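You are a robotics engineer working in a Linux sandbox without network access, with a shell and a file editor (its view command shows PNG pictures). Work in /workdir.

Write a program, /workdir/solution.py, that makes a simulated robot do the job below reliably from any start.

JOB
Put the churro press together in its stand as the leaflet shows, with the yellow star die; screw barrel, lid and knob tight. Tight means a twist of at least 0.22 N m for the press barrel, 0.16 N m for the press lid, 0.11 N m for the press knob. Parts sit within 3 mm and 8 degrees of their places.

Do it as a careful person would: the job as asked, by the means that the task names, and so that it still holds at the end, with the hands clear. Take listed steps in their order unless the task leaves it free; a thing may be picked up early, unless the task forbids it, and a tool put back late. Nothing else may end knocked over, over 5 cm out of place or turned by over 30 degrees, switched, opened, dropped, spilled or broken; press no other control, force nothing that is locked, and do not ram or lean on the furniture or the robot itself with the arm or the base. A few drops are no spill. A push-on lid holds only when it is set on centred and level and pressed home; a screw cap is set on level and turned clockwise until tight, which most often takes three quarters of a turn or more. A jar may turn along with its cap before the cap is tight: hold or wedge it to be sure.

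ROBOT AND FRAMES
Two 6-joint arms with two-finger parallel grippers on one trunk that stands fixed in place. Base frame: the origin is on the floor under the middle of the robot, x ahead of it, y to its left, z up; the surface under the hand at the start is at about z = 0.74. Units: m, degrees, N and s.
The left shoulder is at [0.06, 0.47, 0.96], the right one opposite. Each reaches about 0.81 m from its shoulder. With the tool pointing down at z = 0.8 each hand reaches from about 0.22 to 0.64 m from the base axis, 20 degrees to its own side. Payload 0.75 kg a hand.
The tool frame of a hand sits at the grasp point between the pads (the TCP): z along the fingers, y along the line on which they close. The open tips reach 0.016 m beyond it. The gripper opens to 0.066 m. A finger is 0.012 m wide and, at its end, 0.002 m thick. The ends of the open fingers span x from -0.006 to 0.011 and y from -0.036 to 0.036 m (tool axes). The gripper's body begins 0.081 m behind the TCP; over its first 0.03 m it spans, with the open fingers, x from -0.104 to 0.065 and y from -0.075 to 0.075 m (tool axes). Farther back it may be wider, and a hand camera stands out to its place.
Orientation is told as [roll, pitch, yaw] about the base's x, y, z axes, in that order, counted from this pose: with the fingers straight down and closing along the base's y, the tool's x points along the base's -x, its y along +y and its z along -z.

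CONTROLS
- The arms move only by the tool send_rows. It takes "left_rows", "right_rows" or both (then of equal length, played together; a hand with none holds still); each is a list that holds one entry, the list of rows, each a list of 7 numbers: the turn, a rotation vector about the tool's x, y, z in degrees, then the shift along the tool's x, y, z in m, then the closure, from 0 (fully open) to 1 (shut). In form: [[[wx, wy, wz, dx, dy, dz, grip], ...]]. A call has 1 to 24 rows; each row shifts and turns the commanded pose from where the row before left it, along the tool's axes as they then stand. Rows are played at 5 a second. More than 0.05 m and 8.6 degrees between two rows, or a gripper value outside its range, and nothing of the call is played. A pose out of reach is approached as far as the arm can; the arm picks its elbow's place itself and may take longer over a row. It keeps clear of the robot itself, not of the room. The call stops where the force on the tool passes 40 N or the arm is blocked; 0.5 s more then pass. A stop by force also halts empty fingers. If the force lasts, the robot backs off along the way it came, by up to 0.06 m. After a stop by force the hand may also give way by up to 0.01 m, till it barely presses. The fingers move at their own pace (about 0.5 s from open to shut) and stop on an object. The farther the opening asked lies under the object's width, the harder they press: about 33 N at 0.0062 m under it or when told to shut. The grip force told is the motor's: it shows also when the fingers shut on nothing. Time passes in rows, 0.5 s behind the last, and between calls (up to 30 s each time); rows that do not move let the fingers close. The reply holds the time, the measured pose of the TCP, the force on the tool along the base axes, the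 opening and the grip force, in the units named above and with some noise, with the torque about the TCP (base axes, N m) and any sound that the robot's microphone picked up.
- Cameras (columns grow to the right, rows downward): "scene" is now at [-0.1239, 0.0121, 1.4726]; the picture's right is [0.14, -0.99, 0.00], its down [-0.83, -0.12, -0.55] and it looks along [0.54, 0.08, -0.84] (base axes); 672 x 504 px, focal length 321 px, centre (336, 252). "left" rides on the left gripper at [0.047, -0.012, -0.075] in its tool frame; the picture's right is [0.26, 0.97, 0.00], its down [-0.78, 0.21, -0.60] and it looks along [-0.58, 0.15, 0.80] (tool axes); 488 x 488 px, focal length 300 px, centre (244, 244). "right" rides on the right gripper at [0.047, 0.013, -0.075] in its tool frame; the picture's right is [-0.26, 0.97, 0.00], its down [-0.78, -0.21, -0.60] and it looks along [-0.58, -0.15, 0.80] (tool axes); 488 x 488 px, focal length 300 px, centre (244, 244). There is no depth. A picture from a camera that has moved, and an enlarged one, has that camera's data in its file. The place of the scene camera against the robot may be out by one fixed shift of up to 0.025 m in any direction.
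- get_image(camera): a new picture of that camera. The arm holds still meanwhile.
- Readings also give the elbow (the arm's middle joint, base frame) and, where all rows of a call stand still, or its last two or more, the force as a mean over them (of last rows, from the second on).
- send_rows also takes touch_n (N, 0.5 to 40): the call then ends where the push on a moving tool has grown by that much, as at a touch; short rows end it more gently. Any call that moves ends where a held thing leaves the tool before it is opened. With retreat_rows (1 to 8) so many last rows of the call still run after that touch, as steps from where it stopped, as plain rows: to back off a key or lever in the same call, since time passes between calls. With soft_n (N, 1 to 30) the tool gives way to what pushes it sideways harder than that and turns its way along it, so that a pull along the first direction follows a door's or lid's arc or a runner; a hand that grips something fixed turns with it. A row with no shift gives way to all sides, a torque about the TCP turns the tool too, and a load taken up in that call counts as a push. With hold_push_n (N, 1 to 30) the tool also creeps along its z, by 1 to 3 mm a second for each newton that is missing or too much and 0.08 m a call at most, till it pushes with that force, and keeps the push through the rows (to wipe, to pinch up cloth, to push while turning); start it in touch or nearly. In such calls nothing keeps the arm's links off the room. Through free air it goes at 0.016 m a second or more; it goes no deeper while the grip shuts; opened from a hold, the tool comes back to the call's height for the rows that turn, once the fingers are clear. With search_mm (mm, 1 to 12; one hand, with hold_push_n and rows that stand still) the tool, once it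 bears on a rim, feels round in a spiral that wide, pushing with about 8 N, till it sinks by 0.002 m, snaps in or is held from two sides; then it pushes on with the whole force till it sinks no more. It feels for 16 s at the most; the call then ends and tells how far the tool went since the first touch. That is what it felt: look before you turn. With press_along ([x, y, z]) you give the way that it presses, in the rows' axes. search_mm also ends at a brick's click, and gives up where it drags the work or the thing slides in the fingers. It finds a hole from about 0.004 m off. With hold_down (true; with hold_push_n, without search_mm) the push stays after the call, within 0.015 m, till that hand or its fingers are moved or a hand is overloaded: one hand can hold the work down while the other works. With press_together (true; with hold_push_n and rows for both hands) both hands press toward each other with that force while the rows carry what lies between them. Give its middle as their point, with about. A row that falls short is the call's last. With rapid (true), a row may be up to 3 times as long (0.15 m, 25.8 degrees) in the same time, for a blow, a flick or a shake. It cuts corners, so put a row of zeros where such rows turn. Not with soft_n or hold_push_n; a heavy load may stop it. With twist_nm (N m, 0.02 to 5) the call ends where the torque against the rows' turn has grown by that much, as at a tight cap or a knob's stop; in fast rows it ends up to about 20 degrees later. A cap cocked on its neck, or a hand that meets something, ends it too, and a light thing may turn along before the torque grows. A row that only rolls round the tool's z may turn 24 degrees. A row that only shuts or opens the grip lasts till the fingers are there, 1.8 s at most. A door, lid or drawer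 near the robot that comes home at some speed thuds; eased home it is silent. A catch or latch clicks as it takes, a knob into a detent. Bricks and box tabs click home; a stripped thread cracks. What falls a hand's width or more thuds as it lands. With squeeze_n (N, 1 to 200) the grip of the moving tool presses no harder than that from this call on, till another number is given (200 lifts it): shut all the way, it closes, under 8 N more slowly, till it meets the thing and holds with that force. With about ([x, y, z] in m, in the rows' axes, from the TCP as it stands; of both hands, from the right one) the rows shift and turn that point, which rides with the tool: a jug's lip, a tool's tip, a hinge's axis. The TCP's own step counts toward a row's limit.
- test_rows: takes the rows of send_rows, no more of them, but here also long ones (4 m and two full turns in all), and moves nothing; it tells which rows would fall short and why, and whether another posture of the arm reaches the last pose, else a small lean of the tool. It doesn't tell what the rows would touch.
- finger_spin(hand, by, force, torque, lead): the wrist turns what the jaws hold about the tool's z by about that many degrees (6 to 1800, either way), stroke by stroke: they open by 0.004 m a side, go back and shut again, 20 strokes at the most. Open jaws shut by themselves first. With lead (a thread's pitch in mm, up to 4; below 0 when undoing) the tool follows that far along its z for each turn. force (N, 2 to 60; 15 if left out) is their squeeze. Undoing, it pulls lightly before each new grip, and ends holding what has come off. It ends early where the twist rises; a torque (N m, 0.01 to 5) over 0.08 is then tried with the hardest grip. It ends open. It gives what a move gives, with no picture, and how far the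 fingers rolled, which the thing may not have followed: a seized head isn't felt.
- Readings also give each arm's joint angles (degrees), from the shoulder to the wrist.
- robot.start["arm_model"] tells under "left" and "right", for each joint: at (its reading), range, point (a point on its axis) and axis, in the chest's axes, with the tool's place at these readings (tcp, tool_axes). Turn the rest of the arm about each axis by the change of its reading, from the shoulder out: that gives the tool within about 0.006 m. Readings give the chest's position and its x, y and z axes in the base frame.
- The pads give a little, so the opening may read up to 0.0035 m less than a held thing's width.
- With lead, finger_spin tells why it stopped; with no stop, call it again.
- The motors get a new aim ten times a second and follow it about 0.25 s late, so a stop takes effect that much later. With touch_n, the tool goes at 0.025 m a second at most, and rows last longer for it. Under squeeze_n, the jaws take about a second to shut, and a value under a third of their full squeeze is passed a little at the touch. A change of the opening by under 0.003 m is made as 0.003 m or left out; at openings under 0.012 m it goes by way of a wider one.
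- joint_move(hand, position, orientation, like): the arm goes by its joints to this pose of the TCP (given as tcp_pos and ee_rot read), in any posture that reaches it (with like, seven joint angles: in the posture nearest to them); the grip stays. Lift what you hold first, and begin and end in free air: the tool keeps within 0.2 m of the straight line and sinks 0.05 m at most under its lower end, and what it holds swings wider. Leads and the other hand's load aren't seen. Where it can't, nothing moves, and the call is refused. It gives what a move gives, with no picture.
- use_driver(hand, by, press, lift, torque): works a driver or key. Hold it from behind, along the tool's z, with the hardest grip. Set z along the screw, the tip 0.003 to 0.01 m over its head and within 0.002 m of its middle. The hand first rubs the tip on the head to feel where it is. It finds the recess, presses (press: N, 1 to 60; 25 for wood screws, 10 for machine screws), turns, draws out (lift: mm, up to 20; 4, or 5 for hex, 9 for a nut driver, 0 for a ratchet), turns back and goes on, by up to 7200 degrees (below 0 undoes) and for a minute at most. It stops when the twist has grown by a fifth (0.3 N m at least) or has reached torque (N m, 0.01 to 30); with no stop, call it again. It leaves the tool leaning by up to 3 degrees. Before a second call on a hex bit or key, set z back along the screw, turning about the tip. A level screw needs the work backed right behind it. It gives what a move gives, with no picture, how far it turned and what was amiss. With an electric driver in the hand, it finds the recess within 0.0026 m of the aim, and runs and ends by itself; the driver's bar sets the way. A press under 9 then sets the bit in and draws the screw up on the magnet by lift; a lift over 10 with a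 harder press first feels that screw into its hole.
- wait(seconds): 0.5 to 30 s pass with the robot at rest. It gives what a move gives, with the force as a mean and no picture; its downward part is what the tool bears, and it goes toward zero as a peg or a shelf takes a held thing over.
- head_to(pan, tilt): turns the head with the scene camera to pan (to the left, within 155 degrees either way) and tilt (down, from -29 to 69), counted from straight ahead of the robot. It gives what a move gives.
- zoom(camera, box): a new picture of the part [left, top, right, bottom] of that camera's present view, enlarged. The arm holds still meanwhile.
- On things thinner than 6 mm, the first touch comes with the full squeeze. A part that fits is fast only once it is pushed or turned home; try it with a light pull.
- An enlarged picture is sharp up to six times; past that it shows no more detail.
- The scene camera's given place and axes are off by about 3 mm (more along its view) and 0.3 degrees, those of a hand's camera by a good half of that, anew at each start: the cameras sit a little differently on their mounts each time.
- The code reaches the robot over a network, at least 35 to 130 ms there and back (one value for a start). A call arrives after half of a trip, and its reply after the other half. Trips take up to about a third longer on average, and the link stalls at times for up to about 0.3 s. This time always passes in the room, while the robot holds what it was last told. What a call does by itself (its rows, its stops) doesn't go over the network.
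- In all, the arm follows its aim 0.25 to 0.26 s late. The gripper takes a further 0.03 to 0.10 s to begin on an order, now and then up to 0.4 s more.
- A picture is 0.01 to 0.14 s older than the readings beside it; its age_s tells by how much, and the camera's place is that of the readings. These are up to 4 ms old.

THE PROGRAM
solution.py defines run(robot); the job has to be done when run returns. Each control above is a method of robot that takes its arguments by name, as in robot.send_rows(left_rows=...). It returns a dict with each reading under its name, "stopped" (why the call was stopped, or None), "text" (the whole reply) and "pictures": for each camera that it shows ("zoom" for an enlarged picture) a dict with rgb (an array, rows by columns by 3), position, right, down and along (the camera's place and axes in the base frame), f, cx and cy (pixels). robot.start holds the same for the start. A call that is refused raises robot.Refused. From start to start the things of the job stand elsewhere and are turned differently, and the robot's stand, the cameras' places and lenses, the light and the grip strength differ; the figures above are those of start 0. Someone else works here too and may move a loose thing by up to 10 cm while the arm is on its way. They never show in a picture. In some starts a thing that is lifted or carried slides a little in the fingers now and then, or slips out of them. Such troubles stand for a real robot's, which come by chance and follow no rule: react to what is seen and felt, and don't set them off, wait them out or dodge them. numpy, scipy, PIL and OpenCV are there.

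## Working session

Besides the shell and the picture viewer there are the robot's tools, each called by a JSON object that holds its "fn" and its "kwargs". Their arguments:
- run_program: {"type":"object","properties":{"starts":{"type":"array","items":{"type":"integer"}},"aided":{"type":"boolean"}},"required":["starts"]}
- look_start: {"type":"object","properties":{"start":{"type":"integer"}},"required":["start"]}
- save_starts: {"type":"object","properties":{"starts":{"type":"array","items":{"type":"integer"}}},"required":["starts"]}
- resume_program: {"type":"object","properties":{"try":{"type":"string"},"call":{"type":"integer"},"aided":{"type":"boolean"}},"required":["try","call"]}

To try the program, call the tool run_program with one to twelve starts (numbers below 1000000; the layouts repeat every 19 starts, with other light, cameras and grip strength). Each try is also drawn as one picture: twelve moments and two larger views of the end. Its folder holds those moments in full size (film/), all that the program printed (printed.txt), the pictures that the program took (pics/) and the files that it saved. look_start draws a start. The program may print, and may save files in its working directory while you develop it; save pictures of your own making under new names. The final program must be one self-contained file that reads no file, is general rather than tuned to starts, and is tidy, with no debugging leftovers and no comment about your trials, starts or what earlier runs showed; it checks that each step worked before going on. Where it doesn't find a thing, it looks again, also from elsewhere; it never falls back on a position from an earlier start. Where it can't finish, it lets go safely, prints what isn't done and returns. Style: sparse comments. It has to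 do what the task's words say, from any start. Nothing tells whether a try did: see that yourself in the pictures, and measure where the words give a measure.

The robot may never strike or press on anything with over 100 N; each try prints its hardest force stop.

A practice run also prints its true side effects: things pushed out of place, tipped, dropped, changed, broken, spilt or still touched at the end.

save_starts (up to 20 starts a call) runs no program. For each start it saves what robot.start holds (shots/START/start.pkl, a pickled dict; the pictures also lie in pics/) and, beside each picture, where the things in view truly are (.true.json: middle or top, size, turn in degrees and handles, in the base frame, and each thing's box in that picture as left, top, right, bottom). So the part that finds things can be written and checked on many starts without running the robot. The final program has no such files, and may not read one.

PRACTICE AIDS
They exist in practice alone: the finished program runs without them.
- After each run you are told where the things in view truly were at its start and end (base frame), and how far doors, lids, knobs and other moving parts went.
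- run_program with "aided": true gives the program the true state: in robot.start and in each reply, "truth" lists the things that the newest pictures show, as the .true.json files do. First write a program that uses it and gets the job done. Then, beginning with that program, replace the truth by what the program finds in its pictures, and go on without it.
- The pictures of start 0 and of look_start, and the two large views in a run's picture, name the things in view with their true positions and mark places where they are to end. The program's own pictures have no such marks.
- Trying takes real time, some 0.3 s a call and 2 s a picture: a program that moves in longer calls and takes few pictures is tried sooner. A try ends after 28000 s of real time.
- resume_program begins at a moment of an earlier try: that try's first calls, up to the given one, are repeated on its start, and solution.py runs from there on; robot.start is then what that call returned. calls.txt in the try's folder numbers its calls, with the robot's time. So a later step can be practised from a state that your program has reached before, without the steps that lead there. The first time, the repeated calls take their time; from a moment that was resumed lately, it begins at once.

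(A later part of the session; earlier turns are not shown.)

View /workdir/v/a.png

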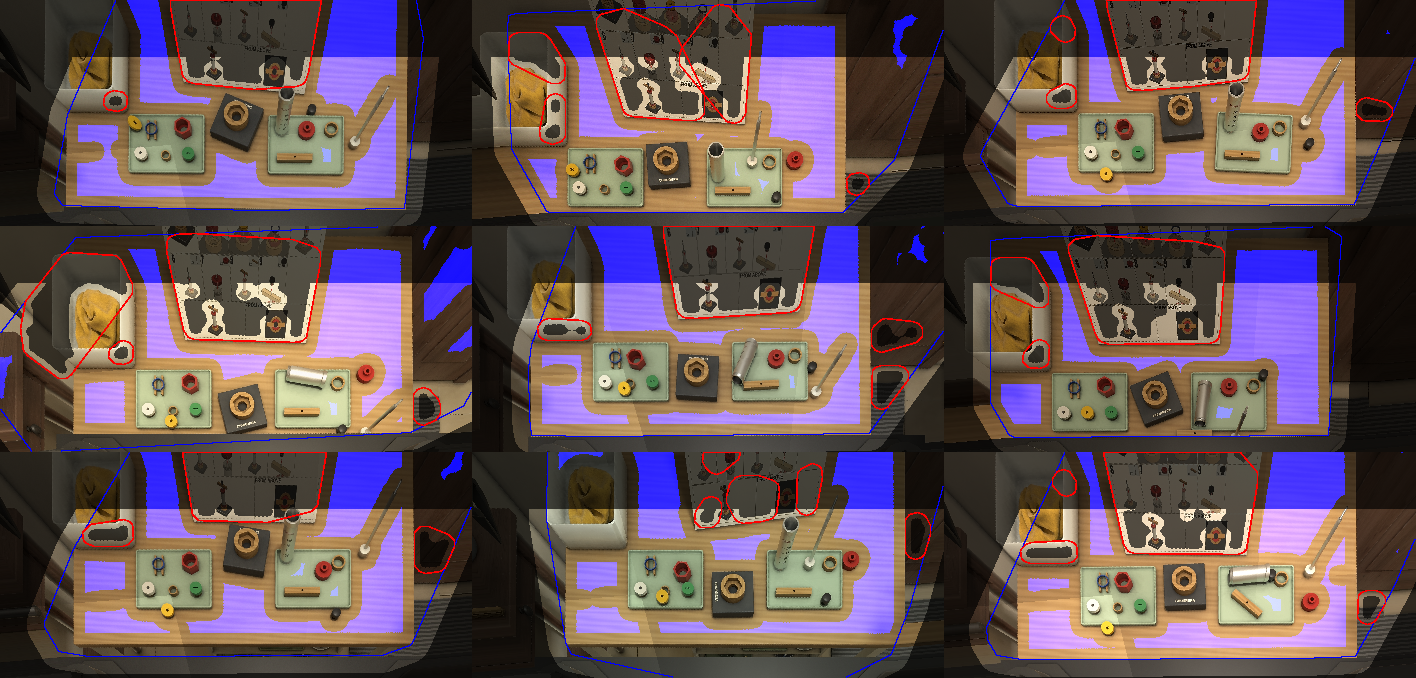

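```bash
cd /workdir && wc -l src/* && cat src/a_geom.py src/b_kin.py src/c_shapes.py
```

```text
  125 src/a_geom.py
   78 src/b_kin.py
  167 src/c_shapes.py
  130 src/d_vision.py
  131 src/dd_find.py
  174 src/e_world.py
  231 src/f_arm.py
   92 src/g_eyes.py
  122 src/i_plan.py
  174 src/j_job.py
 1424 total
"""Assembles the churro press with two arms, guided by edge models of its parts."""
import math
from collections import namedtuple
from functools import cached_property

import cv2
import numpy as np
from scipy import ndimage
from scipy.linalg import block_diag
from scipy.spatial import ConvexHull
from scipy.spatial.distance import cdist
from scipy.spatial.transform import Rotation

MM = 1e-3
DEG = np.pi / 180
TABLE = 0.74
UP = np.array([0.0, 0.0, 1.0])
DOWN = np.diag([-1.0, 1.0, -1.0])
SIDE = {'left': 1, 'right': -1}
OTHER = {'left': 'right', 'right': 'left'}


class Trouble(Exception):
    """A step did not work out."""


# ---------------------------------------------------------------- geometry

def rot(v):
    return cv2.Rodrigues(np.asarray(v, float))[0]


def rotvec(R):
    return Rotation.from_matrix(R).as_rotvec()


def rx(a):
    return rot([a, 0, 0])


def ry(a):
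    return rot([0, a, 0])


def rz(a):
    return rot([0, 0, a])


def pose(R=np.eye(3), p=(0, 0, 0)):
    T = np.eye(4)
    T[:3, :3], T[:3, 3] = R, p
    return T


def inv(T):
    return pose(T[:3, :3].T, -T[:3, :3].T @ T[:3, 3])


def apply(T, P):
    return np.asarray(P) @ T[:3, :3].T + T[:3, 3]


def shifted(T, d):
    return pose(T[:3, :3], T[:3, 3] + d)


def nudged(T, d):
    """T moved in its own axes by d = (shift, rotation vector)."""
    return T @ pose(rot(d[3:]), d[:3])


def offset(A, B):
    """The d with nudged(A, d) == B."""
    D = inv(A) @ B
    return np.concatenate([D[:3, 3], rotvec(D[:3, :3])])


def norm(v):
    return np.linalg.norm(v, axis=-1)


def unit(v):
    v = np.asarray(v, float)
    return v / np.maximum(norm(v), 1e-12)[..., None]


def wrap(a, period=2 * np.pi):
    return (a + period / 2) % period - period / 2


def heading(v):
    return np.arctan2(v[1], v[0])


def swing(a, b):
    """The least rotation that takes direction a to b."""
    c = np.cross(a, b)
    axis = unit(c) if norm(c) > 1e-9 else unit(np.cross(a, [0.6, 0.8, 0.0]))
    return rot(axis * np.arctan2(norm(c), np.dot(a, b)))


def lean(T):
    return np.arccos(np.clip(T[2, 2], -1, 1))


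def levelled(T):
    return pose(swing(T[:3, 2], UP) @ T[:3, :3], T[:3, 3])


def blend(A, B, t):
    R = A[:3, :3] @ rot(t * rotvec(A[:3, :3].T @ B[:3, :3]))
    return pose(R, A[:3, 3] + t * (B[:3, 3] - A[:3, 3]))


def skew(v):
    return np.cross(np.eye(3), np.asarray(v)[..., None, :])


def adjoint(T):
    """Carries a small motion from the axes of T to those of its parent."""
    A = np.kron(np.eye(2), T[:3, :3])
    A[:3, 3:] = skew(T[:3, 3]) @ T[:3, :3]
    return A


# -------------------------------------------------------------- kinematics

SHOULDER = {hand: pose(p=[0.06, 0.47 * s, 0.96]) for hand, s in SIDE.items()}
LINKS = np.array([[0, 0, 0], [0, 0, 0], [0.05955, 0, 0.3], [0.2, 0, 0], [0.1, 0, 0], [0.1047, 0, 0]])
AXES = np.eye(3)[[2, 1, 1, 0, 1, 0]]
TURNS = skew(AXES)
FLANGE = pose(ry(np.pi / 2), [0.095, 0, 0])
LOWEST = np.radians([-150, -60, 30, -160, 12, -166])
HIGHEST = np.radians([150, 66, 168, 160, 118, 166])
OPENING = 0.066
FINGERTIP = 0.016
FINGER = MM * np.array([[x, y, z] for z, xs, thick in ((16, (-6, 7), 2), (-45, (-22, 22), 23), (-82, (-22, 22), 26))
                        for x in xs for y in (0, thick)])
MOUNT = {hand: pose(Rotation.from_matrix([[0.2535 * s, -0.777, -0.5765],
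                                          [0.967, 0.204 * s, 0.151 * s],
                                          [0.0, -0.596, 0.803]]).as_matrix(), [0.0476, -0.0125 * s, -0.0758])
         for hand, s in SIDE.items()}


def frames(q):
    """The six joints' frames and the tool's, seen from the shoulder."""
    q = (np.asarray(q) - [0, 0, np.pi / 2, 0, 0, 0])[..., None, None]
    A = np.zeros(q.shape[:-2] + (4, 4))
    A[..., :3, :3] = np.eye(3) + np.sin(q) * TURNS + (1 - np.cos(q)) * (TURNS @ TURNS)
    A[..., :3, 3], A[..., 3, 3] = LINKS, 1
    F = [A[..., 0, :, :]]
    for i in range(1, 6):
        F.append(F[-1] @ A[..., i, :, :])
    return np.stack(F + [F[-1] @ FLANGE], -3)


def joints(T):
    """The joint angles that give tool poses T, seen from the shoulder."""
    upper, bend, fore = norm(LINKS[2]), np.arctan2(LINKS[2, 0], LINKS[2, 2]), 0.3
    x, y, z = np.moveaxis(T[..., :3, 3] - (LINKS[5, 0] + FLANGE[0, 3]) * T[..., :3, 2], -1, 0)
    span = np.sqrt(x * x + y * y + z * z)
    rise = np.arccos(np.clip((upper ** 2 + span ** 2 - fore ** 2) / (2 * upper * span), -1, 1))
    elbow = np.arccos(np.clip((span ** 2 - upper ** 2 - fore ** 2) / (2 * upper * fore), -1, 1))
    q = np.stack([np.arctan2(y, x), np.arctan2(np.hypot(x, y), z) - rise - bend, elbow + bend] + 3 * [0 * x], -1)
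    M = np.swapaxes(frames(q)[..., 2, :3, :3], -1, -2) @ T[..., :3, :3] @ FLANGE[:3, :3].T
    q[..., 3] = np.arctan2(M[..., 1, 0], -M[..., 2, 0])
    q[..., 4] = np.arccos(np.clip(M[..., 0, 0], -1, 1))
    q[..., 5] = np.arctan2(M[..., 0, 1], M[..., 0, 2])
    return q


def leeway(q):
    """How far the joints are from their limits; below 0 where a pose is out of reach."""
    return np.minimum(q - LOWEST, HIGHEST - q).min(-1)


def jacobian(F, point):
    axes = np.einsum('ijk,ik->ij', F[:6, :3, :3], AXES)
    return np.c_[np.cross(axes, point - F[:6, :3, 3]), axes].T


def hand_balls(opening):
    """Balls (x, y, z, radius) that cover the gripper, in the tool's frame."""
    tip, root = FINGER[:4], FINGER[4:8]
    corners = np.array([tip + t * (root - tip) for t in (0, 0.07, 0.15, 0.25, 0.37, 0.5, 0.65, 0.82, 1, 1.2)])
    finger = np.concatenate([corners, (corners[:, :2] + corners[:, 2:]) / 2], 1).reshape(-1, 3)
    finger = np.c_[finger + [0, opening / 2, 0], np.zeros(len(finger))]
    rail = [[x, y, -0.1, 0.022] for x in (-0.014, 0.014) for y in np.linspace(-0.058, 0.058, 6)]
    housing = [[x, y, -0.103, 0.026] for x in (-0.082, -0.055, -0.03, 0.043) for y in (-0.025, 0, 0.025)]
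    rest = [[0.05, 0, -0.085, 0.028], [-0.07, 0, -0.135, 0.04], [0, 0, -0.14, 0.05], [0, 0, -0.19, 0.045]]
    return np.vstack([finger, finger * [1, -1, 1, 1], rail, housing, rest])


def arm_balls(F, balls):
    """The hand's balls and those of the links, for arms with frames F."""
    T = F[..., -1, :, :]
    hand = balls[:, :3] @ np.swapaxes(T[..., :3, :3], -1, -2) + T[..., None, :3, 3]
    shoulder, elbow, wrist = (F[..., i, None, :3, 3] for i in (1, 2, 4))
    t = np.linspace(0, 1, 8)[:, None]
    centres = np.concatenate([hand, elbow + t * (wrist - elbow), elbow + t[1:4] * (shoulder - elbow)], -2)
    return centres, np.r_[balls[:, 3], np.full(11, 0.042)]


# ------------------------------------------------------------------ shapes

def polygon(sides, flats):
    a = (np.arange(sides) + 0.5) * 2 * np.pi / sides
    return np.stack([np.cos(a), np.sin(a)], 1) * flats / 2 / np.cos(np.pi / sides)


def rectangle(x, y):
    return np.array([[x, y], [-x, y], [-x, -y], [x, -y]]) / 2


def faces(section):
    out = unit((np.roll(section, -1, 0) - section)[:, ::-1] * [1, -1])
    return out, (out * section).sum(1)


def outside(section, P):
    """How far points lie outside a section (a radius or a convex polygon)."""
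    if np.ndim(section) == 0:
        return np.hypot(P[:, 0], P[:, 1]) - section
    out, reach = faces(section)
    return (P[:, :2] @ out.T - reach).max(1)


def crossing(section, o, d, grow):
    """Where rays o + t d enter and leave an endless prism."""
    if np.ndim(section) == 0:
        a = np.maximum((d * d).sum(1), 1e-12)
        b = (o * d).sum(1) / a
        root = np.sqrt(np.maximum(b * b - ((o * o).sum(1) - (section + grow) ** 2) / a, 0))
        return -b - root, -b + root
    out, reach = faces(section)
    rate = d @ out.T + 1e-12
    t = (reach + grow - o @ out.T) / rate
    return np.where(rate < 0, t, -9).max(1), np.where(rate > 0, t, 9).min(1)


class Shape:
    """A stack of hollow prisms along z, with the edges that show in pictures. Given in mm."""

    def __init__(self):
        self.solids = []
        self.edges = np.zeros((0, 13))

    def solid(self, section, z0, z1, hole=None):
        self.solids.append((section * MM, z0 * MM, z1 * MM, None if hole is None else hole * MM))
        self.height = max(solid[2] for solid in self.solids)
        self.radius = max(np.max(norm(np.atleast_1d(solid[0]))) for solid in self.solids)
        self.middle, self.size = UP * self.height / 2, np.hypot(self.radius, self.height / 2)
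        return self

    def edge(self, P, along, radius=0, first=0, second=0):
        """Points of an edge, rounded by radius between the normals of its two faces."""
        columns = [P * MM, along + 0 * P, first + 0 * P, second + 0 * P, np.full((len(P), 1), radius * MM)]
        self.edges = np.vstack([self.edges, np.hstack(columns)])
        return self

    def rim(self, section, z, n, radius=0):
        if np.ndim(section) == 0:
            a = np.linspace(0, 2 * np.pi, n, endpoint=False)
            out = np.stack([np.cos(a), np.sin(a), 0 * a], 1)
            return self.edge(out * (section - radius) + UP * (z - radius), np.cross(UP, out), radius, out, UP)
        corners = np.c_[section, np.full(len(section), z)]
        t = np.linspace(0.07, 0.93, n)[:, None]
        for A, B in zip(corners, np.roll(corners, -1, 0)):
            out = unit(np.cross(B - A, UP))
            self.edge(A + t * (B - A) - radius * (out + UP), unit(B - A), radius, out, UP)
        return self

    def wall(self, section, z0, z1, n):
        Z = np.linspace(z0, z1, n + 2)[1:-1, None] * UP
        if np.ndim(section) == 0:
            return self.edge(Z, UP, section).edge(Z, -UP, section)
        for corner in section:
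            self.edge(Z + [*corner, 0], UP)
        return self

    def distance(self, P):
        least = np.full(len(P), 9.0)
        for section, z0, z1, hole in self.solids:
            side = outside(section, P) if hole is None else np.maximum(outside(section, P), -outside(hole, P))
            end = np.maximum(z0 - P[:, 2], P[:, 2] - z1)
            least = np.minimum(least, np.where((side > 0) & (end > 0), np.hypot(side, end), np.maximum(side, end)))
        return least

    def hides(self, P, eye, grow=-0.15 * MM):
        d = eye - P
        hidden = np.zeros(len(P), bool)
        for section, z0, z1, hole in self.solids:
            a, b = crossing(section, P[:, :2], d[:, :2], grow)
            t = (np.array([[z0 - grow], [z1 + grow]]) - P[:, 2]) / (d[:, 2] + 1e-12)
            a, b = np.maximum(np.maximum(a, t.min(0)), 0), np.minimum(np.minimum(b, t.max(0)), 1)
            hit = b > a
            if hole is not None:
                c, e = crossing(hole, P[:, :2], d[:, :2], -grow)
                hit &= (c > a) | (e < b)
            hidden |= hit
        return hidden

    def outline(self, eye):
        """The edge points that show from eye, and their directions."""
        P, along, first, second, radius = np.split(self.edges, [3, 6, 9, 12], 1)
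        view = eye - P
        view = view - along * (view * along).sum(1)[:, None]
        n = unit(np.cross(along, view))
        n *= np.where((n * (first + second)).sum(1) < 0, -1, 1)[:, None]
        s = np.minimum(radius / np.maximum(norm(view), 1e-9)[:, None], 1)
        n = n * np.sqrt(1 - s * s) + unit(view) * s
        P = P + radius * n
        ok = (radius[:, 0] == 0) | (((n * first).sum(1) >= 0) & ((n * second).sum(1) >= 0))
        ok &= ~self.hides(P, eye)
        return P[ok], along[ok]

    def skin(self):
        """Points all over the outside."""
        rings = []
        for section, z0, z1, _ in self.solids:
            if np.ndim(section) == 0:
                round_it = unit(polygon(16, 1)) * section
            else:
                round_it = np.vstack([section + t * (np.roll(section, 1, 0) - section) for t in np.arange(6) / 6])
            for z in np.linspace(z0, z1, 2 + int((z1 - z0) / 0.025)):
                rings.append(np.c_[round_it, np.full(len(round_it), z)])
        return np.vstack(rings)


def model_parts():
    nut, socket, plank = polygon(6, 51), polygon(6, 52.15), rectangle(119.7, 21.8)
    return {
        'stand': Shape().solid(rectangle(137.2, 137.2), 0, 26.6).solid(40, 27, 39.75, 15.7)
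        .solid(40, 38.75, 50.6, socket).rim(rectangle(140, 140), 28, 20, 4).rim(40, 50.6, 64).rim(40, 28, 64)
        .wall(40, 28, 50.6, 8).rim(socket, 50.6, 12).rim(socket, 39.75, 12).rim(15.7, 39.75, 40).rim(15.7, 28, 40),
        'ring': Shape().solid(nut, 0, 2.9, 13.9).solid(nut, 0, 23.8, 21.06).rim(nut, 23.8, 12).rim(nut, 0, 12)
        .wall(nut, 0, 23.8, 8).rim(21.06, 23.8, 64).rim(13.9, 2.9, 40).rim(13.9, 0, 40).rim(21.06, 2.9, 40),
        'die': Shape().solid(20.4, 9.7, 17.8).solid(11, 0, 17.8).rim(20.4, 17.8, 64).rim(20.4, 9.7, 64)
        .wall(20.4, 9.7, 17.8, 3).rim(11, 0, 32).wall(11, 0, 9.7, 4),
        'seal': Shape().solid(20.35, 0, 3.7, 17.43).rim(20.35, 3.7, 64).rim(20.35, 0, 64).rim(17.43, 3.7, 64)
        .rim(17.43, 0, 64),
        'barrel': Shape().solid(20.5, 0, 12).solid(21.47, 10, 105).solid(21.47, 10, 129.7, 19)
        .solid(23.55, 116, 128, 19).rim(19, 129.7, 64).rim(22.6, 129.7, 64).wall(23.55, 116, 128, 5)
        .wall(21.47, 12, 116, 30).rim(20.5, 0, 64),
        'piston': Shape().solid(16.9, 0, 16.3).solid(5.3, 0, 170.5).solid(2.92, 0, 194.7).rim(16.9, 16.3, 64)
        .rim(16.9, 0, 64).wall(16.9, 0, 16.3, 8).wall(5.3, 16.3, 170.5, 60).rim(5.3, 170.5, 24)
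        .wall(2.92, 170.5, 194.7, 22).rim(2.92, 195.6, 32, 0.9).rim(5.3, 16.3, 24),
        'lid': Shape().solid(27.9, 0, 13.5, 6.42).solid(11.9, 12.5, 21.5, 6.42).rim(27.9, 13.5, 64).rim(27.9, 0, 64)
        .wall(27.9, 0, 13.5, 4).rim(11.9, 21.5, 40).rim(11.9, 13.5, 40).rim(6.42, 21.5, 32),
        'bar': Shape().solid(plank, 0, 15.5, 3.55).rim(plank, 15.5, 20).rim(plank, 0, 20).wall(plank, 0, 15.5, 4)
        .rim(3.55, 15.5, 24),
        'knob': Shape().solid(14.1, 14.1, 23.4).solid(14.85, 14.1, 22).solid(9.4, 0, 16).rim(14.85, 24.2, 64, 2.2)
        .rim(14.85, 14.1, 64).wall(14.85, 14.1, 22, 4).rim(9.4, 0, 40).wall(9.4, 0, 14.1, 5),
    }


def model_others(die):
    tray = Shape().solid(rectangle(256, 196), 0, 4).solid(rectangle(257, 197), 0, 11, rectangle(250, 190))
    tray.rim(rectangle(259, 199), 12, 30, 2.5).rim(rectangle(249, 189), 11, 14).rim(rectangle(257, 197), 0, 20)
    holders = {name: Shape().solid(r, 0, z, hole).rim(r, z, 48).rim(hole, z, 48).rim(r, 0, 48).rim(hole, 0, 48)
               for name, r, hole, z in (('piston holder', 22.8, 18.8, 12), ('die holder', 15.2, 12.2, 12))}
    return {'tray': tray, 'second tray': tray, 'green die': die, 'white die': die, **holders}


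SHAPES = model_parts()
SHAPES.update(model_others(SHAPES['die']))
SYMMETRY = {'stand': 180, 'ring': 60, 'bar': 180, 'tray': 180, 'second tray': 180}
HEAVY = ('stand', 'tray', 'second tray')
```

```bash
cd /workdir && cat src/d_vision.py src/dd_find.py
```

```text
# ---------------------------------------------------------------- pictures

FRAME = {'scene': np.array([672, 504]), 'left': np.array([488, 488]), 'right': np.array([488, 488])}
FINGER_FACES = np.unique(ConvexHull(FINGER).equations.round(6), axis=0)
Fit = namedtuple('Fit', 'T info score share')

# Ranges of hue, saturation and value.
COLOURS = {'red': ((-15, 20), (0.45, 1), (0.08, 1)), 'yellow': ((36, 60), (0.62, 1), (0.2, 1)),
           'green': ((90, 150), (0.34, 1), (0.1, 1)), 'blue': ((195, 250), (0.2, 1), (0.05, 1)),
           'white': ((-60, 300), (0, 0.36), (0.45, 1)), 'dark': ((-60, 300), (0, 0.5), (0, 0.52)),
           'steel': ((-60, 300), (0, 0.48), (0, 1)), 'wood': ((22, 50), (0.38, 0.74), (0.22, 1)),
           'pale green': ((52, 140), (0.08, 0.38), (0.25, 1))}


def fingers_hide(P, eye, opening):
    """Which points the fingers hide from eye, all in the tool's frame."""
    hidden = np.zeros(len(P), bool)
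    for side in (1, -1):
        A, B = (X * [1, side, 1] - [0, opening / 2, 0] for X in (P, eye))
        rate = (B - A) @ FINGER_FACES[:, :3].T + 1e-12
        t = (1.5 * MM - FINGER_FACES[:, 3] - A @ FINGER_FACES[:, :3].T) / rate
        hidden |= np.where(rate < 0, t, 0).max(1).clip(0) < np.where(rate > 0, t, 1).min(1).clip(None, 1)
    return hidden


def balls_hide(P, eye, centres, radii):
    rays, C = unit(P - eye), centres - eye
    along = np.clip(rays @ C.T, 0, norm(P - eye)[:, None])
    return (C * C).sum(1) + along * (along - 2 * rays @ C.T) < radii ** 2


def direction_bins(normals):
    return np.round(heading(normals.T) / np.pi * 12).astype(int) % 12


class Picture:
    """A picture with its edges. Poses and points are in the camera's frame."""

    def __init__(self, data):
        self.rgb = np.asarray(data['rgb'], np.uint8)
        self.f, self.centre = data['f'], np.array([data['cx'], data['cy']]) - 0.5
        self.size, self.masks = np.array(self.rgb.shape[1::-1]), {}
        r, g, b = cv2.split(cv2.GaussianBlur(np.sqrt(self.rgb.astype(np.float32) / 255 + 0.02), (0, 0), 0.9))
        tones = cv2.merge([(r + g + b) / 3, r - g, 0.4 * (r + g) - 0.8 * b])
        self.gx, self.gy = cv2.Sobel(tones, -1, 1, 0) / 8, cv2.Sobel(tones, -1, 0, 1) / 8

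    def pixels(self, P):
        return self.centre + self.f * P[..., :2] / np.maximum(P[..., 2:], 1e-3)

    def inside(self, uv, border=3):
        return ((uv > border) & (uv < self.size - 1 - border)).all(-1)

    def index(self, P):
        uv = np.clip(self.pixels(P) + 0.5, 0, self.size - 1).astype(int)
        return uv[..., 1], uv[..., 0]

    def coloured(self, colour, P):
        if colour not in self.masks:
            hsv = cv2.cvtColor(cv2.blur(self.rgb, (3, 3)).astype(np.float32) / 255, cv2.COLOR_RGB2HSV)
            hsv[..., 0] = (hsv[..., 0] + 60) % 360 - 60
            self.masks[colour] = cv2.inRange(hsv, *zip(*COLOURS[colour])) > 0
        return self.masks[colour][self.index(P)]

    @cached_property
    def edge_maps(self):
        """Blurred edge strength in twelve directions."""
        xx, xy, yy = ((a * b).sum(-1) for a, b in ((self.gx, self.gx), (self.gx, self.gy), (self.gy, self.gy)))
        maps = []
        for k in range(12):
            c, s = math.cos(k * math.pi / 12), math.sin(k * math.pi / 12)
            across = np.maximum(xx * c * c + 2 * xy * c * s + yy * s * s, 0)
            e = np.maximum(np.sqrt(across) - 1.5 * np.sqrt(np.maximum(xx + yy - across, 0)) - 0.002, 0)
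            maps.append(cv2.GaussianBlur(cv2.dilate(e / (e + 0.012), np.ones((5, 5))), (0, 0), 2.5))
        return np.array(maps)

    def outline(self, shape, T, hidden):
        """Visible edge points, their pixels and normals, and their share of the whole outline."""
        P, along = shape.outline(inv(T)[:3, 3])
        Q = apply(T, P)
        uv = self.pixels(Q)
        normals = unit(self.pixels(Q + 1e-4 * along @ T[:3, :3].T) - uv)[:, ::-1] * [1, -1]
        ok = self.inside(uv) & ~hidden(Q)
        return P[ok], uv[ok], normals[ok], ok.sum() / max(len(ok), 1)

    def slide(self, shape, T, hidden, reach):
        """Moves a pose across the picture, by reach pixels at most, to where its outline fits best."""
        P, uv, normals, _ = self.outline(shape, T, hidden)
        if len(P) < 12:
            return T
        maps = np.pad(self.edge_maps, ((0, 0), (reach, reach), (reach, reach)))
        bins = direction_bins(normals)
        votes = sum(maps[k, v:v + 2 * reach + 1, u:u + 2 * reach + 1] for (u, v), k in zip(uv.round().astype(int), bins))
        v, u = np.unravel_index(votes.argmax(), votes.shape)
        return shifted(T, np.array([u - reach, v - reach, 0]) * apply(T, P)[:, 2].mean() / self.f)

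    def nearest_edges(self, uv, normals, reach):
        """How far along its normal each point finds an edge, and how surely."""
        s = np.arange(-reach - 0.5, reach + 0.6, 0.5)
        line = (uv[:, None] + normals[:, None] * s[None, :, None]).astype(np.float32)
        gx, gy = (cv2.remap(g, line, None, cv2.INTER_CUBIC) for g in (self.gx, self.gy))
        nx, ny = normals[:, None, :1], normals[:, None, 1:]
        E = np.maximum(norm(gx * nx + gy * ny) - norm(gx * ny - gy * nx), 0)
        mid = E[:, 1:-1]
        peaks = ((mid >= E[:, :-2]) & (mid > E[:, 2:])) * mid / (mid + 0.03) * np.exp(-(s[1:-1] / reach) ** 2)
        j = peaks.argmax(1) + 1
        a, b, c = (E[np.arange(len(j)), j + k] for k in (-1, 0, 1))
        away = s[j] + 0.25 * np.clip((a - c) / np.minimum(a - 2 * b + c, -1e-9), -1, 1)
        return away, (peaks.max(1) > 0) * b * b / (b * b + 0.007 ** 2)

    def fit(self, shape, T, hidden, doubt, reaches=(12, 8, 6, 4, 3, 2, 2)):
        """Pulls a pose, of covariance doubt, onto the edges near its outline."""
        first, stiffness = T, np.linalg.inv(doubt)
        for reach in reaches:
            P, uv, normals, share = self.outline(shape, T, hidden)
            if len(P) < 16:
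                return Fit(T, np.zeros((6, 6)), 0.0, 0.0)
            away, sure = self.nearest_edges(uv, normals, reach)
            Q = apply(T, P)
            g = np.c_[normals, -(normals * Q[:, :2]).sum(1) / Q[:, 2]] * (self.f / Q[:, 2:]) @ T[:3, :3]
            J = np.c_[g, np.cross(P, g)]
            noise = np.hypot(0.35, 0.08 * MM * self.f / Q[:, 2].mean())
            pull, d = stiffness @ offset(T, first), np.zeros(6)
            for _ in range(4):
                w = sure / (1 + ((away - J @ d) / (0.3 * reach + 0.1)) ** 2) ** 2 * min(1, 30 / len(P)) / noise ** 2
                info = (J.T * w) @ J
                d = np.linalg.solve(info + stiffness, (J.T * w) @ away + pull)
            T = nudged(T, d)
        return Fit(T, info, float((sure * (abs(away - J @ d) < 2.5 * noise + 0.2)).mean()), share)


# ----------------------------------------------------------------- finding

Look = namedtuple('Look', 'colour points tilts score')
CELL = 0.0035
GRID = np.stack(np.meshgrid(np.arange(0.16, 0.95, CELL), np.arange(-0.75, 0.9, CELL), [TABLE], indexing='ij'), -1)[:, :, 0]


def circle(radius, z):
    return MM * np.c_[unit(polygon(8, 1))[[0, 4, 2, 6, 1, 5, 3, 7]] * radius, np.ones(8) * z]


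# Each thing's colour, points that show it, the tilts at which it may rest, and the least score of a true fit.
LOOKS = {
    'stand': Look('dark', circle(64, 24), (0,), 0.6),
    'tray': Look('pale green', circle((115, 85), 6), (0,), 0.5),
    'second tray': Look('pale green', circle((115, 85), 6), (0,), 0.5),
    'piston': Look('white', circle(12, 14), (0, 94), 0.55),
    'barrel': Look('steel', circle(8, np.linspace(15, 115, 8)), (0, 90, 180), 0.55),
    'ring': Look('red', circle(23, 18), (0, 180, 90, 20), 0.6),
    'lid': Look('red', circle(19, 9), (0, 20, 180, 155), 0.55),
    'die': Look('yellow', circle(15, 16), (0, 42, 20, 180), 0.6),
    'seal': Look('blue', circle(18.9, 2), (0, 20), 0.55),
    'knob': Look('dark', circle(8, 20), (0, 70, 180), 0.55),
    'bar': Look('wood', circle((55, 4), 12), (0, 90), 0.6),
    'green die': Look('green', circle(15, 16), (0,), 0.65),
    'white die': Look('white', circle(15, 16), (0,), 0.7),
    'piston holder': Look('wood', circle(20, 8), (0,), 0.75),
    'die holder': Look('wood', circle(13.5, 10), (0,), 0.75),
}


def disc(radius):
    return cv2.getStructuringElement(cv2.MORPH_ELLIPSE, (2 * round(radius / CELL) + 1,) * 2)


def blobs(mask):
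    """The convex outlines of a map's patches, largest first, as rows and columns."""
    outlines = cv2.findContours(mask.astype(np.uint8), cv2.RETR_EXTERNAL, cv2.CHAIN_APPROX_SIMPLE)[0]
    outlines = sorted(outlines, key=cv2.contourArea, reverse=True)
    return [cv2.approxPolyDP(cv2.convexHull(outline, clockwise=True), 1, True)[:, 0, ::-1] for outline in outlines]


def covered(world, camera, skip, height=0.0):
    """A map of what the robot and the known things hide from a camera."""
    coarse = GRID[1::3, 1::3] + UP * height
    mask = world.screen(camera, skip)(apply(inv(world.pose(camera)), coarse.reshape(-1, 3)))
    return cv2.resize(mask.reshape(coarse.shape[:2]).astype(np.float32), GRID.shape[1::-1]) > 0.5


class Ground:
    """Maps of the table from a picture of the scene: how far inside it and how far from anything a point is."""

    def __init__(self, picture, world):
        P = apply(inv(world.pose('scene')), GRID)
        seen = picture.inside(picture.pixels(P))
        top = (seen & (picture.coloured('wood', P) | picture.coloured('pale green', P))).astype(np.uint8)
        whole = cv2.morphologyEx(cv2.morphologyEx(top, cv2.MORPH_CLOSE, disc(0.01)), cv2.MORPH_OPEN, disc(0.015))
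        if not whole.any():
            raise Trouble('the table is not in view')
        table = cv2.fillConvexPoly(0 * top, blobs(whole)[0][:, ::-1].copy(), 1)
        self.inset = ndimage.distance_transform_edt(table) * CELL
        known = covered(world, 'scene', ['tray', 'second tray'])
        smooth = picture.edge_maps.max(0)[picture.index(P)] < 0.45
        self.room = ndimage.distance_transform_edt(table & top & smooth & ~known) * CELL
        bulky = cv2.morphologyEx(table & ~top & ~known, cv2.MORPH_OPEN, disc(0.035))
        self.open = (ndimage.distance_transform_edt(1 - table) * CELL < 0.06) & (GRID[..., 0] < 0.75)
        self.bulks = []
        if 'stand' in world.holder:
            self.open &= cv2.erode(bulky, disc(0.02)) == 0
            for corners in blobs(bulky):
                section = GRID[tuple(corners.T)]
                middle = section.mean(0)
                self.bulks.append((Shape().solid((section - middle)[:, :2] / MM, 0, 260), pose(p=middle)))


def likely_poses(picture, C, name, tilt, spots, blind):
    """Poses in the room at which a thing's colour and edges show best to a camera at C."""
    shape, look, M, found = SHAPES[name], LOOKS[name], inv(C), []
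    tilted = pose(rx(tilt)) @ pose(rz(30 * DEG * (name == 'ring')), -shape.middle)
    skin = apply(tilted, shape.skin())
    size = norm(skin[:, :2]).max()
    for yaw in np.arange(0, DEG * (360 if tilt else SYMMETRY.get(name, 1)), min(1.5 * CELL / size, 20 * DEG)):
        rest = pose(rz(yaw), UP * (0.007 * (name not in HEAVY) - skin[:, 2].min())) @ tilted
        left, misses = spots, -4 * blind
        for point in apply(rest, look.points):
            misses = misses + ~picture.coloured(look.colour, apply(M, left + point))
            left, misses = left[misses < 3], misses[misses < 3]
        cells = left[:, :2] // (0.03 + 2 * size) @ [1, 100]
        for cell in np.unique(cells):
            here = left[cells == cell]
            P, _, normals, _ = picture.outline(shape, M @ shifted(rest, here.mean(0)), lambda Q: Q[:, 2] < 0.02)
            if len(P) > 20:
                few = np.linspace(0, len(P) - 1, 40).astype(int)
                rows, columns = picture.index((here @ M[:3, :3].T)[:, None] + apply(M @ rest, P[few]))
                votes = picture.edge_maps[direction_bins(normals[few]), rows, columns].mean(1)
                found.append((votes.max(), shifted(rest, here[votes.argmax()])))
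    best = []
    for _, T in sorted(found, key=lambda entry: -entry[0]):
        if len(best) < 8 and all(norm(apply(T, look.points) - apply(B, look.points)).max() > 0.012 for B in best):
            best.append(T)
    return best


def shows_colour(picture, name, T, hidden):
    P = apply(T, LOOKS[name].points)
    P = P[picture.inside(picture.pixels(P)) & ~hidden(P)]
    return picture.coloured(LOOKS[name].colour, P).sum() >= len(P) / 2


def search(picture, world, camera, name, area):
    """The best fit of a thing anywhere in an area of the table, or None."""
    C, hidden, shape = world.pose(camera), world.screen(camera, [name]), SHAPES[name]
    area = area & picture.inside(picture.pixels(apply(inv(C), GRID))) & ~covered(world, camera, HEAVY, 0.035)
    for other in world.holder:
        if SHAPES[other] is shape:
            area &= norm(GRID - world.pose(other)[:3, 3]) > shape.radius
    blind = covered(world, camera, HEAVY)[area] * (name not in HEAVY)
    doubt = ([4, 4, 15], [0.3, 0.3, 3]) if name in HEAVY else ([5, 5, 2], 3)
    best, merit = None, LOOKS[name].score
    for tilt in np.radians(LOOKS[name].tilts):
        for T in likely_poses(picture, C, name, tilt, GRID[area], blind):
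            fit = picture.fit(shape, inv(C) @ T, hidden, covariance(*doubt, T[:3, :3]), (7, 5, 4, 3, 2, 2))
            worth = fit.score * fit.share ** 0.25 - (tilt > 0) * (0.02 if shape.size > 0.05 else 0.12)
            note_candidate(name, tilt, C, fit, worth)
            if worth > merit and shows_colour(picture, name, fit.T, hidden):
                best, merit = fit, worth
        if merit > 0.76:
            break
    return best
```

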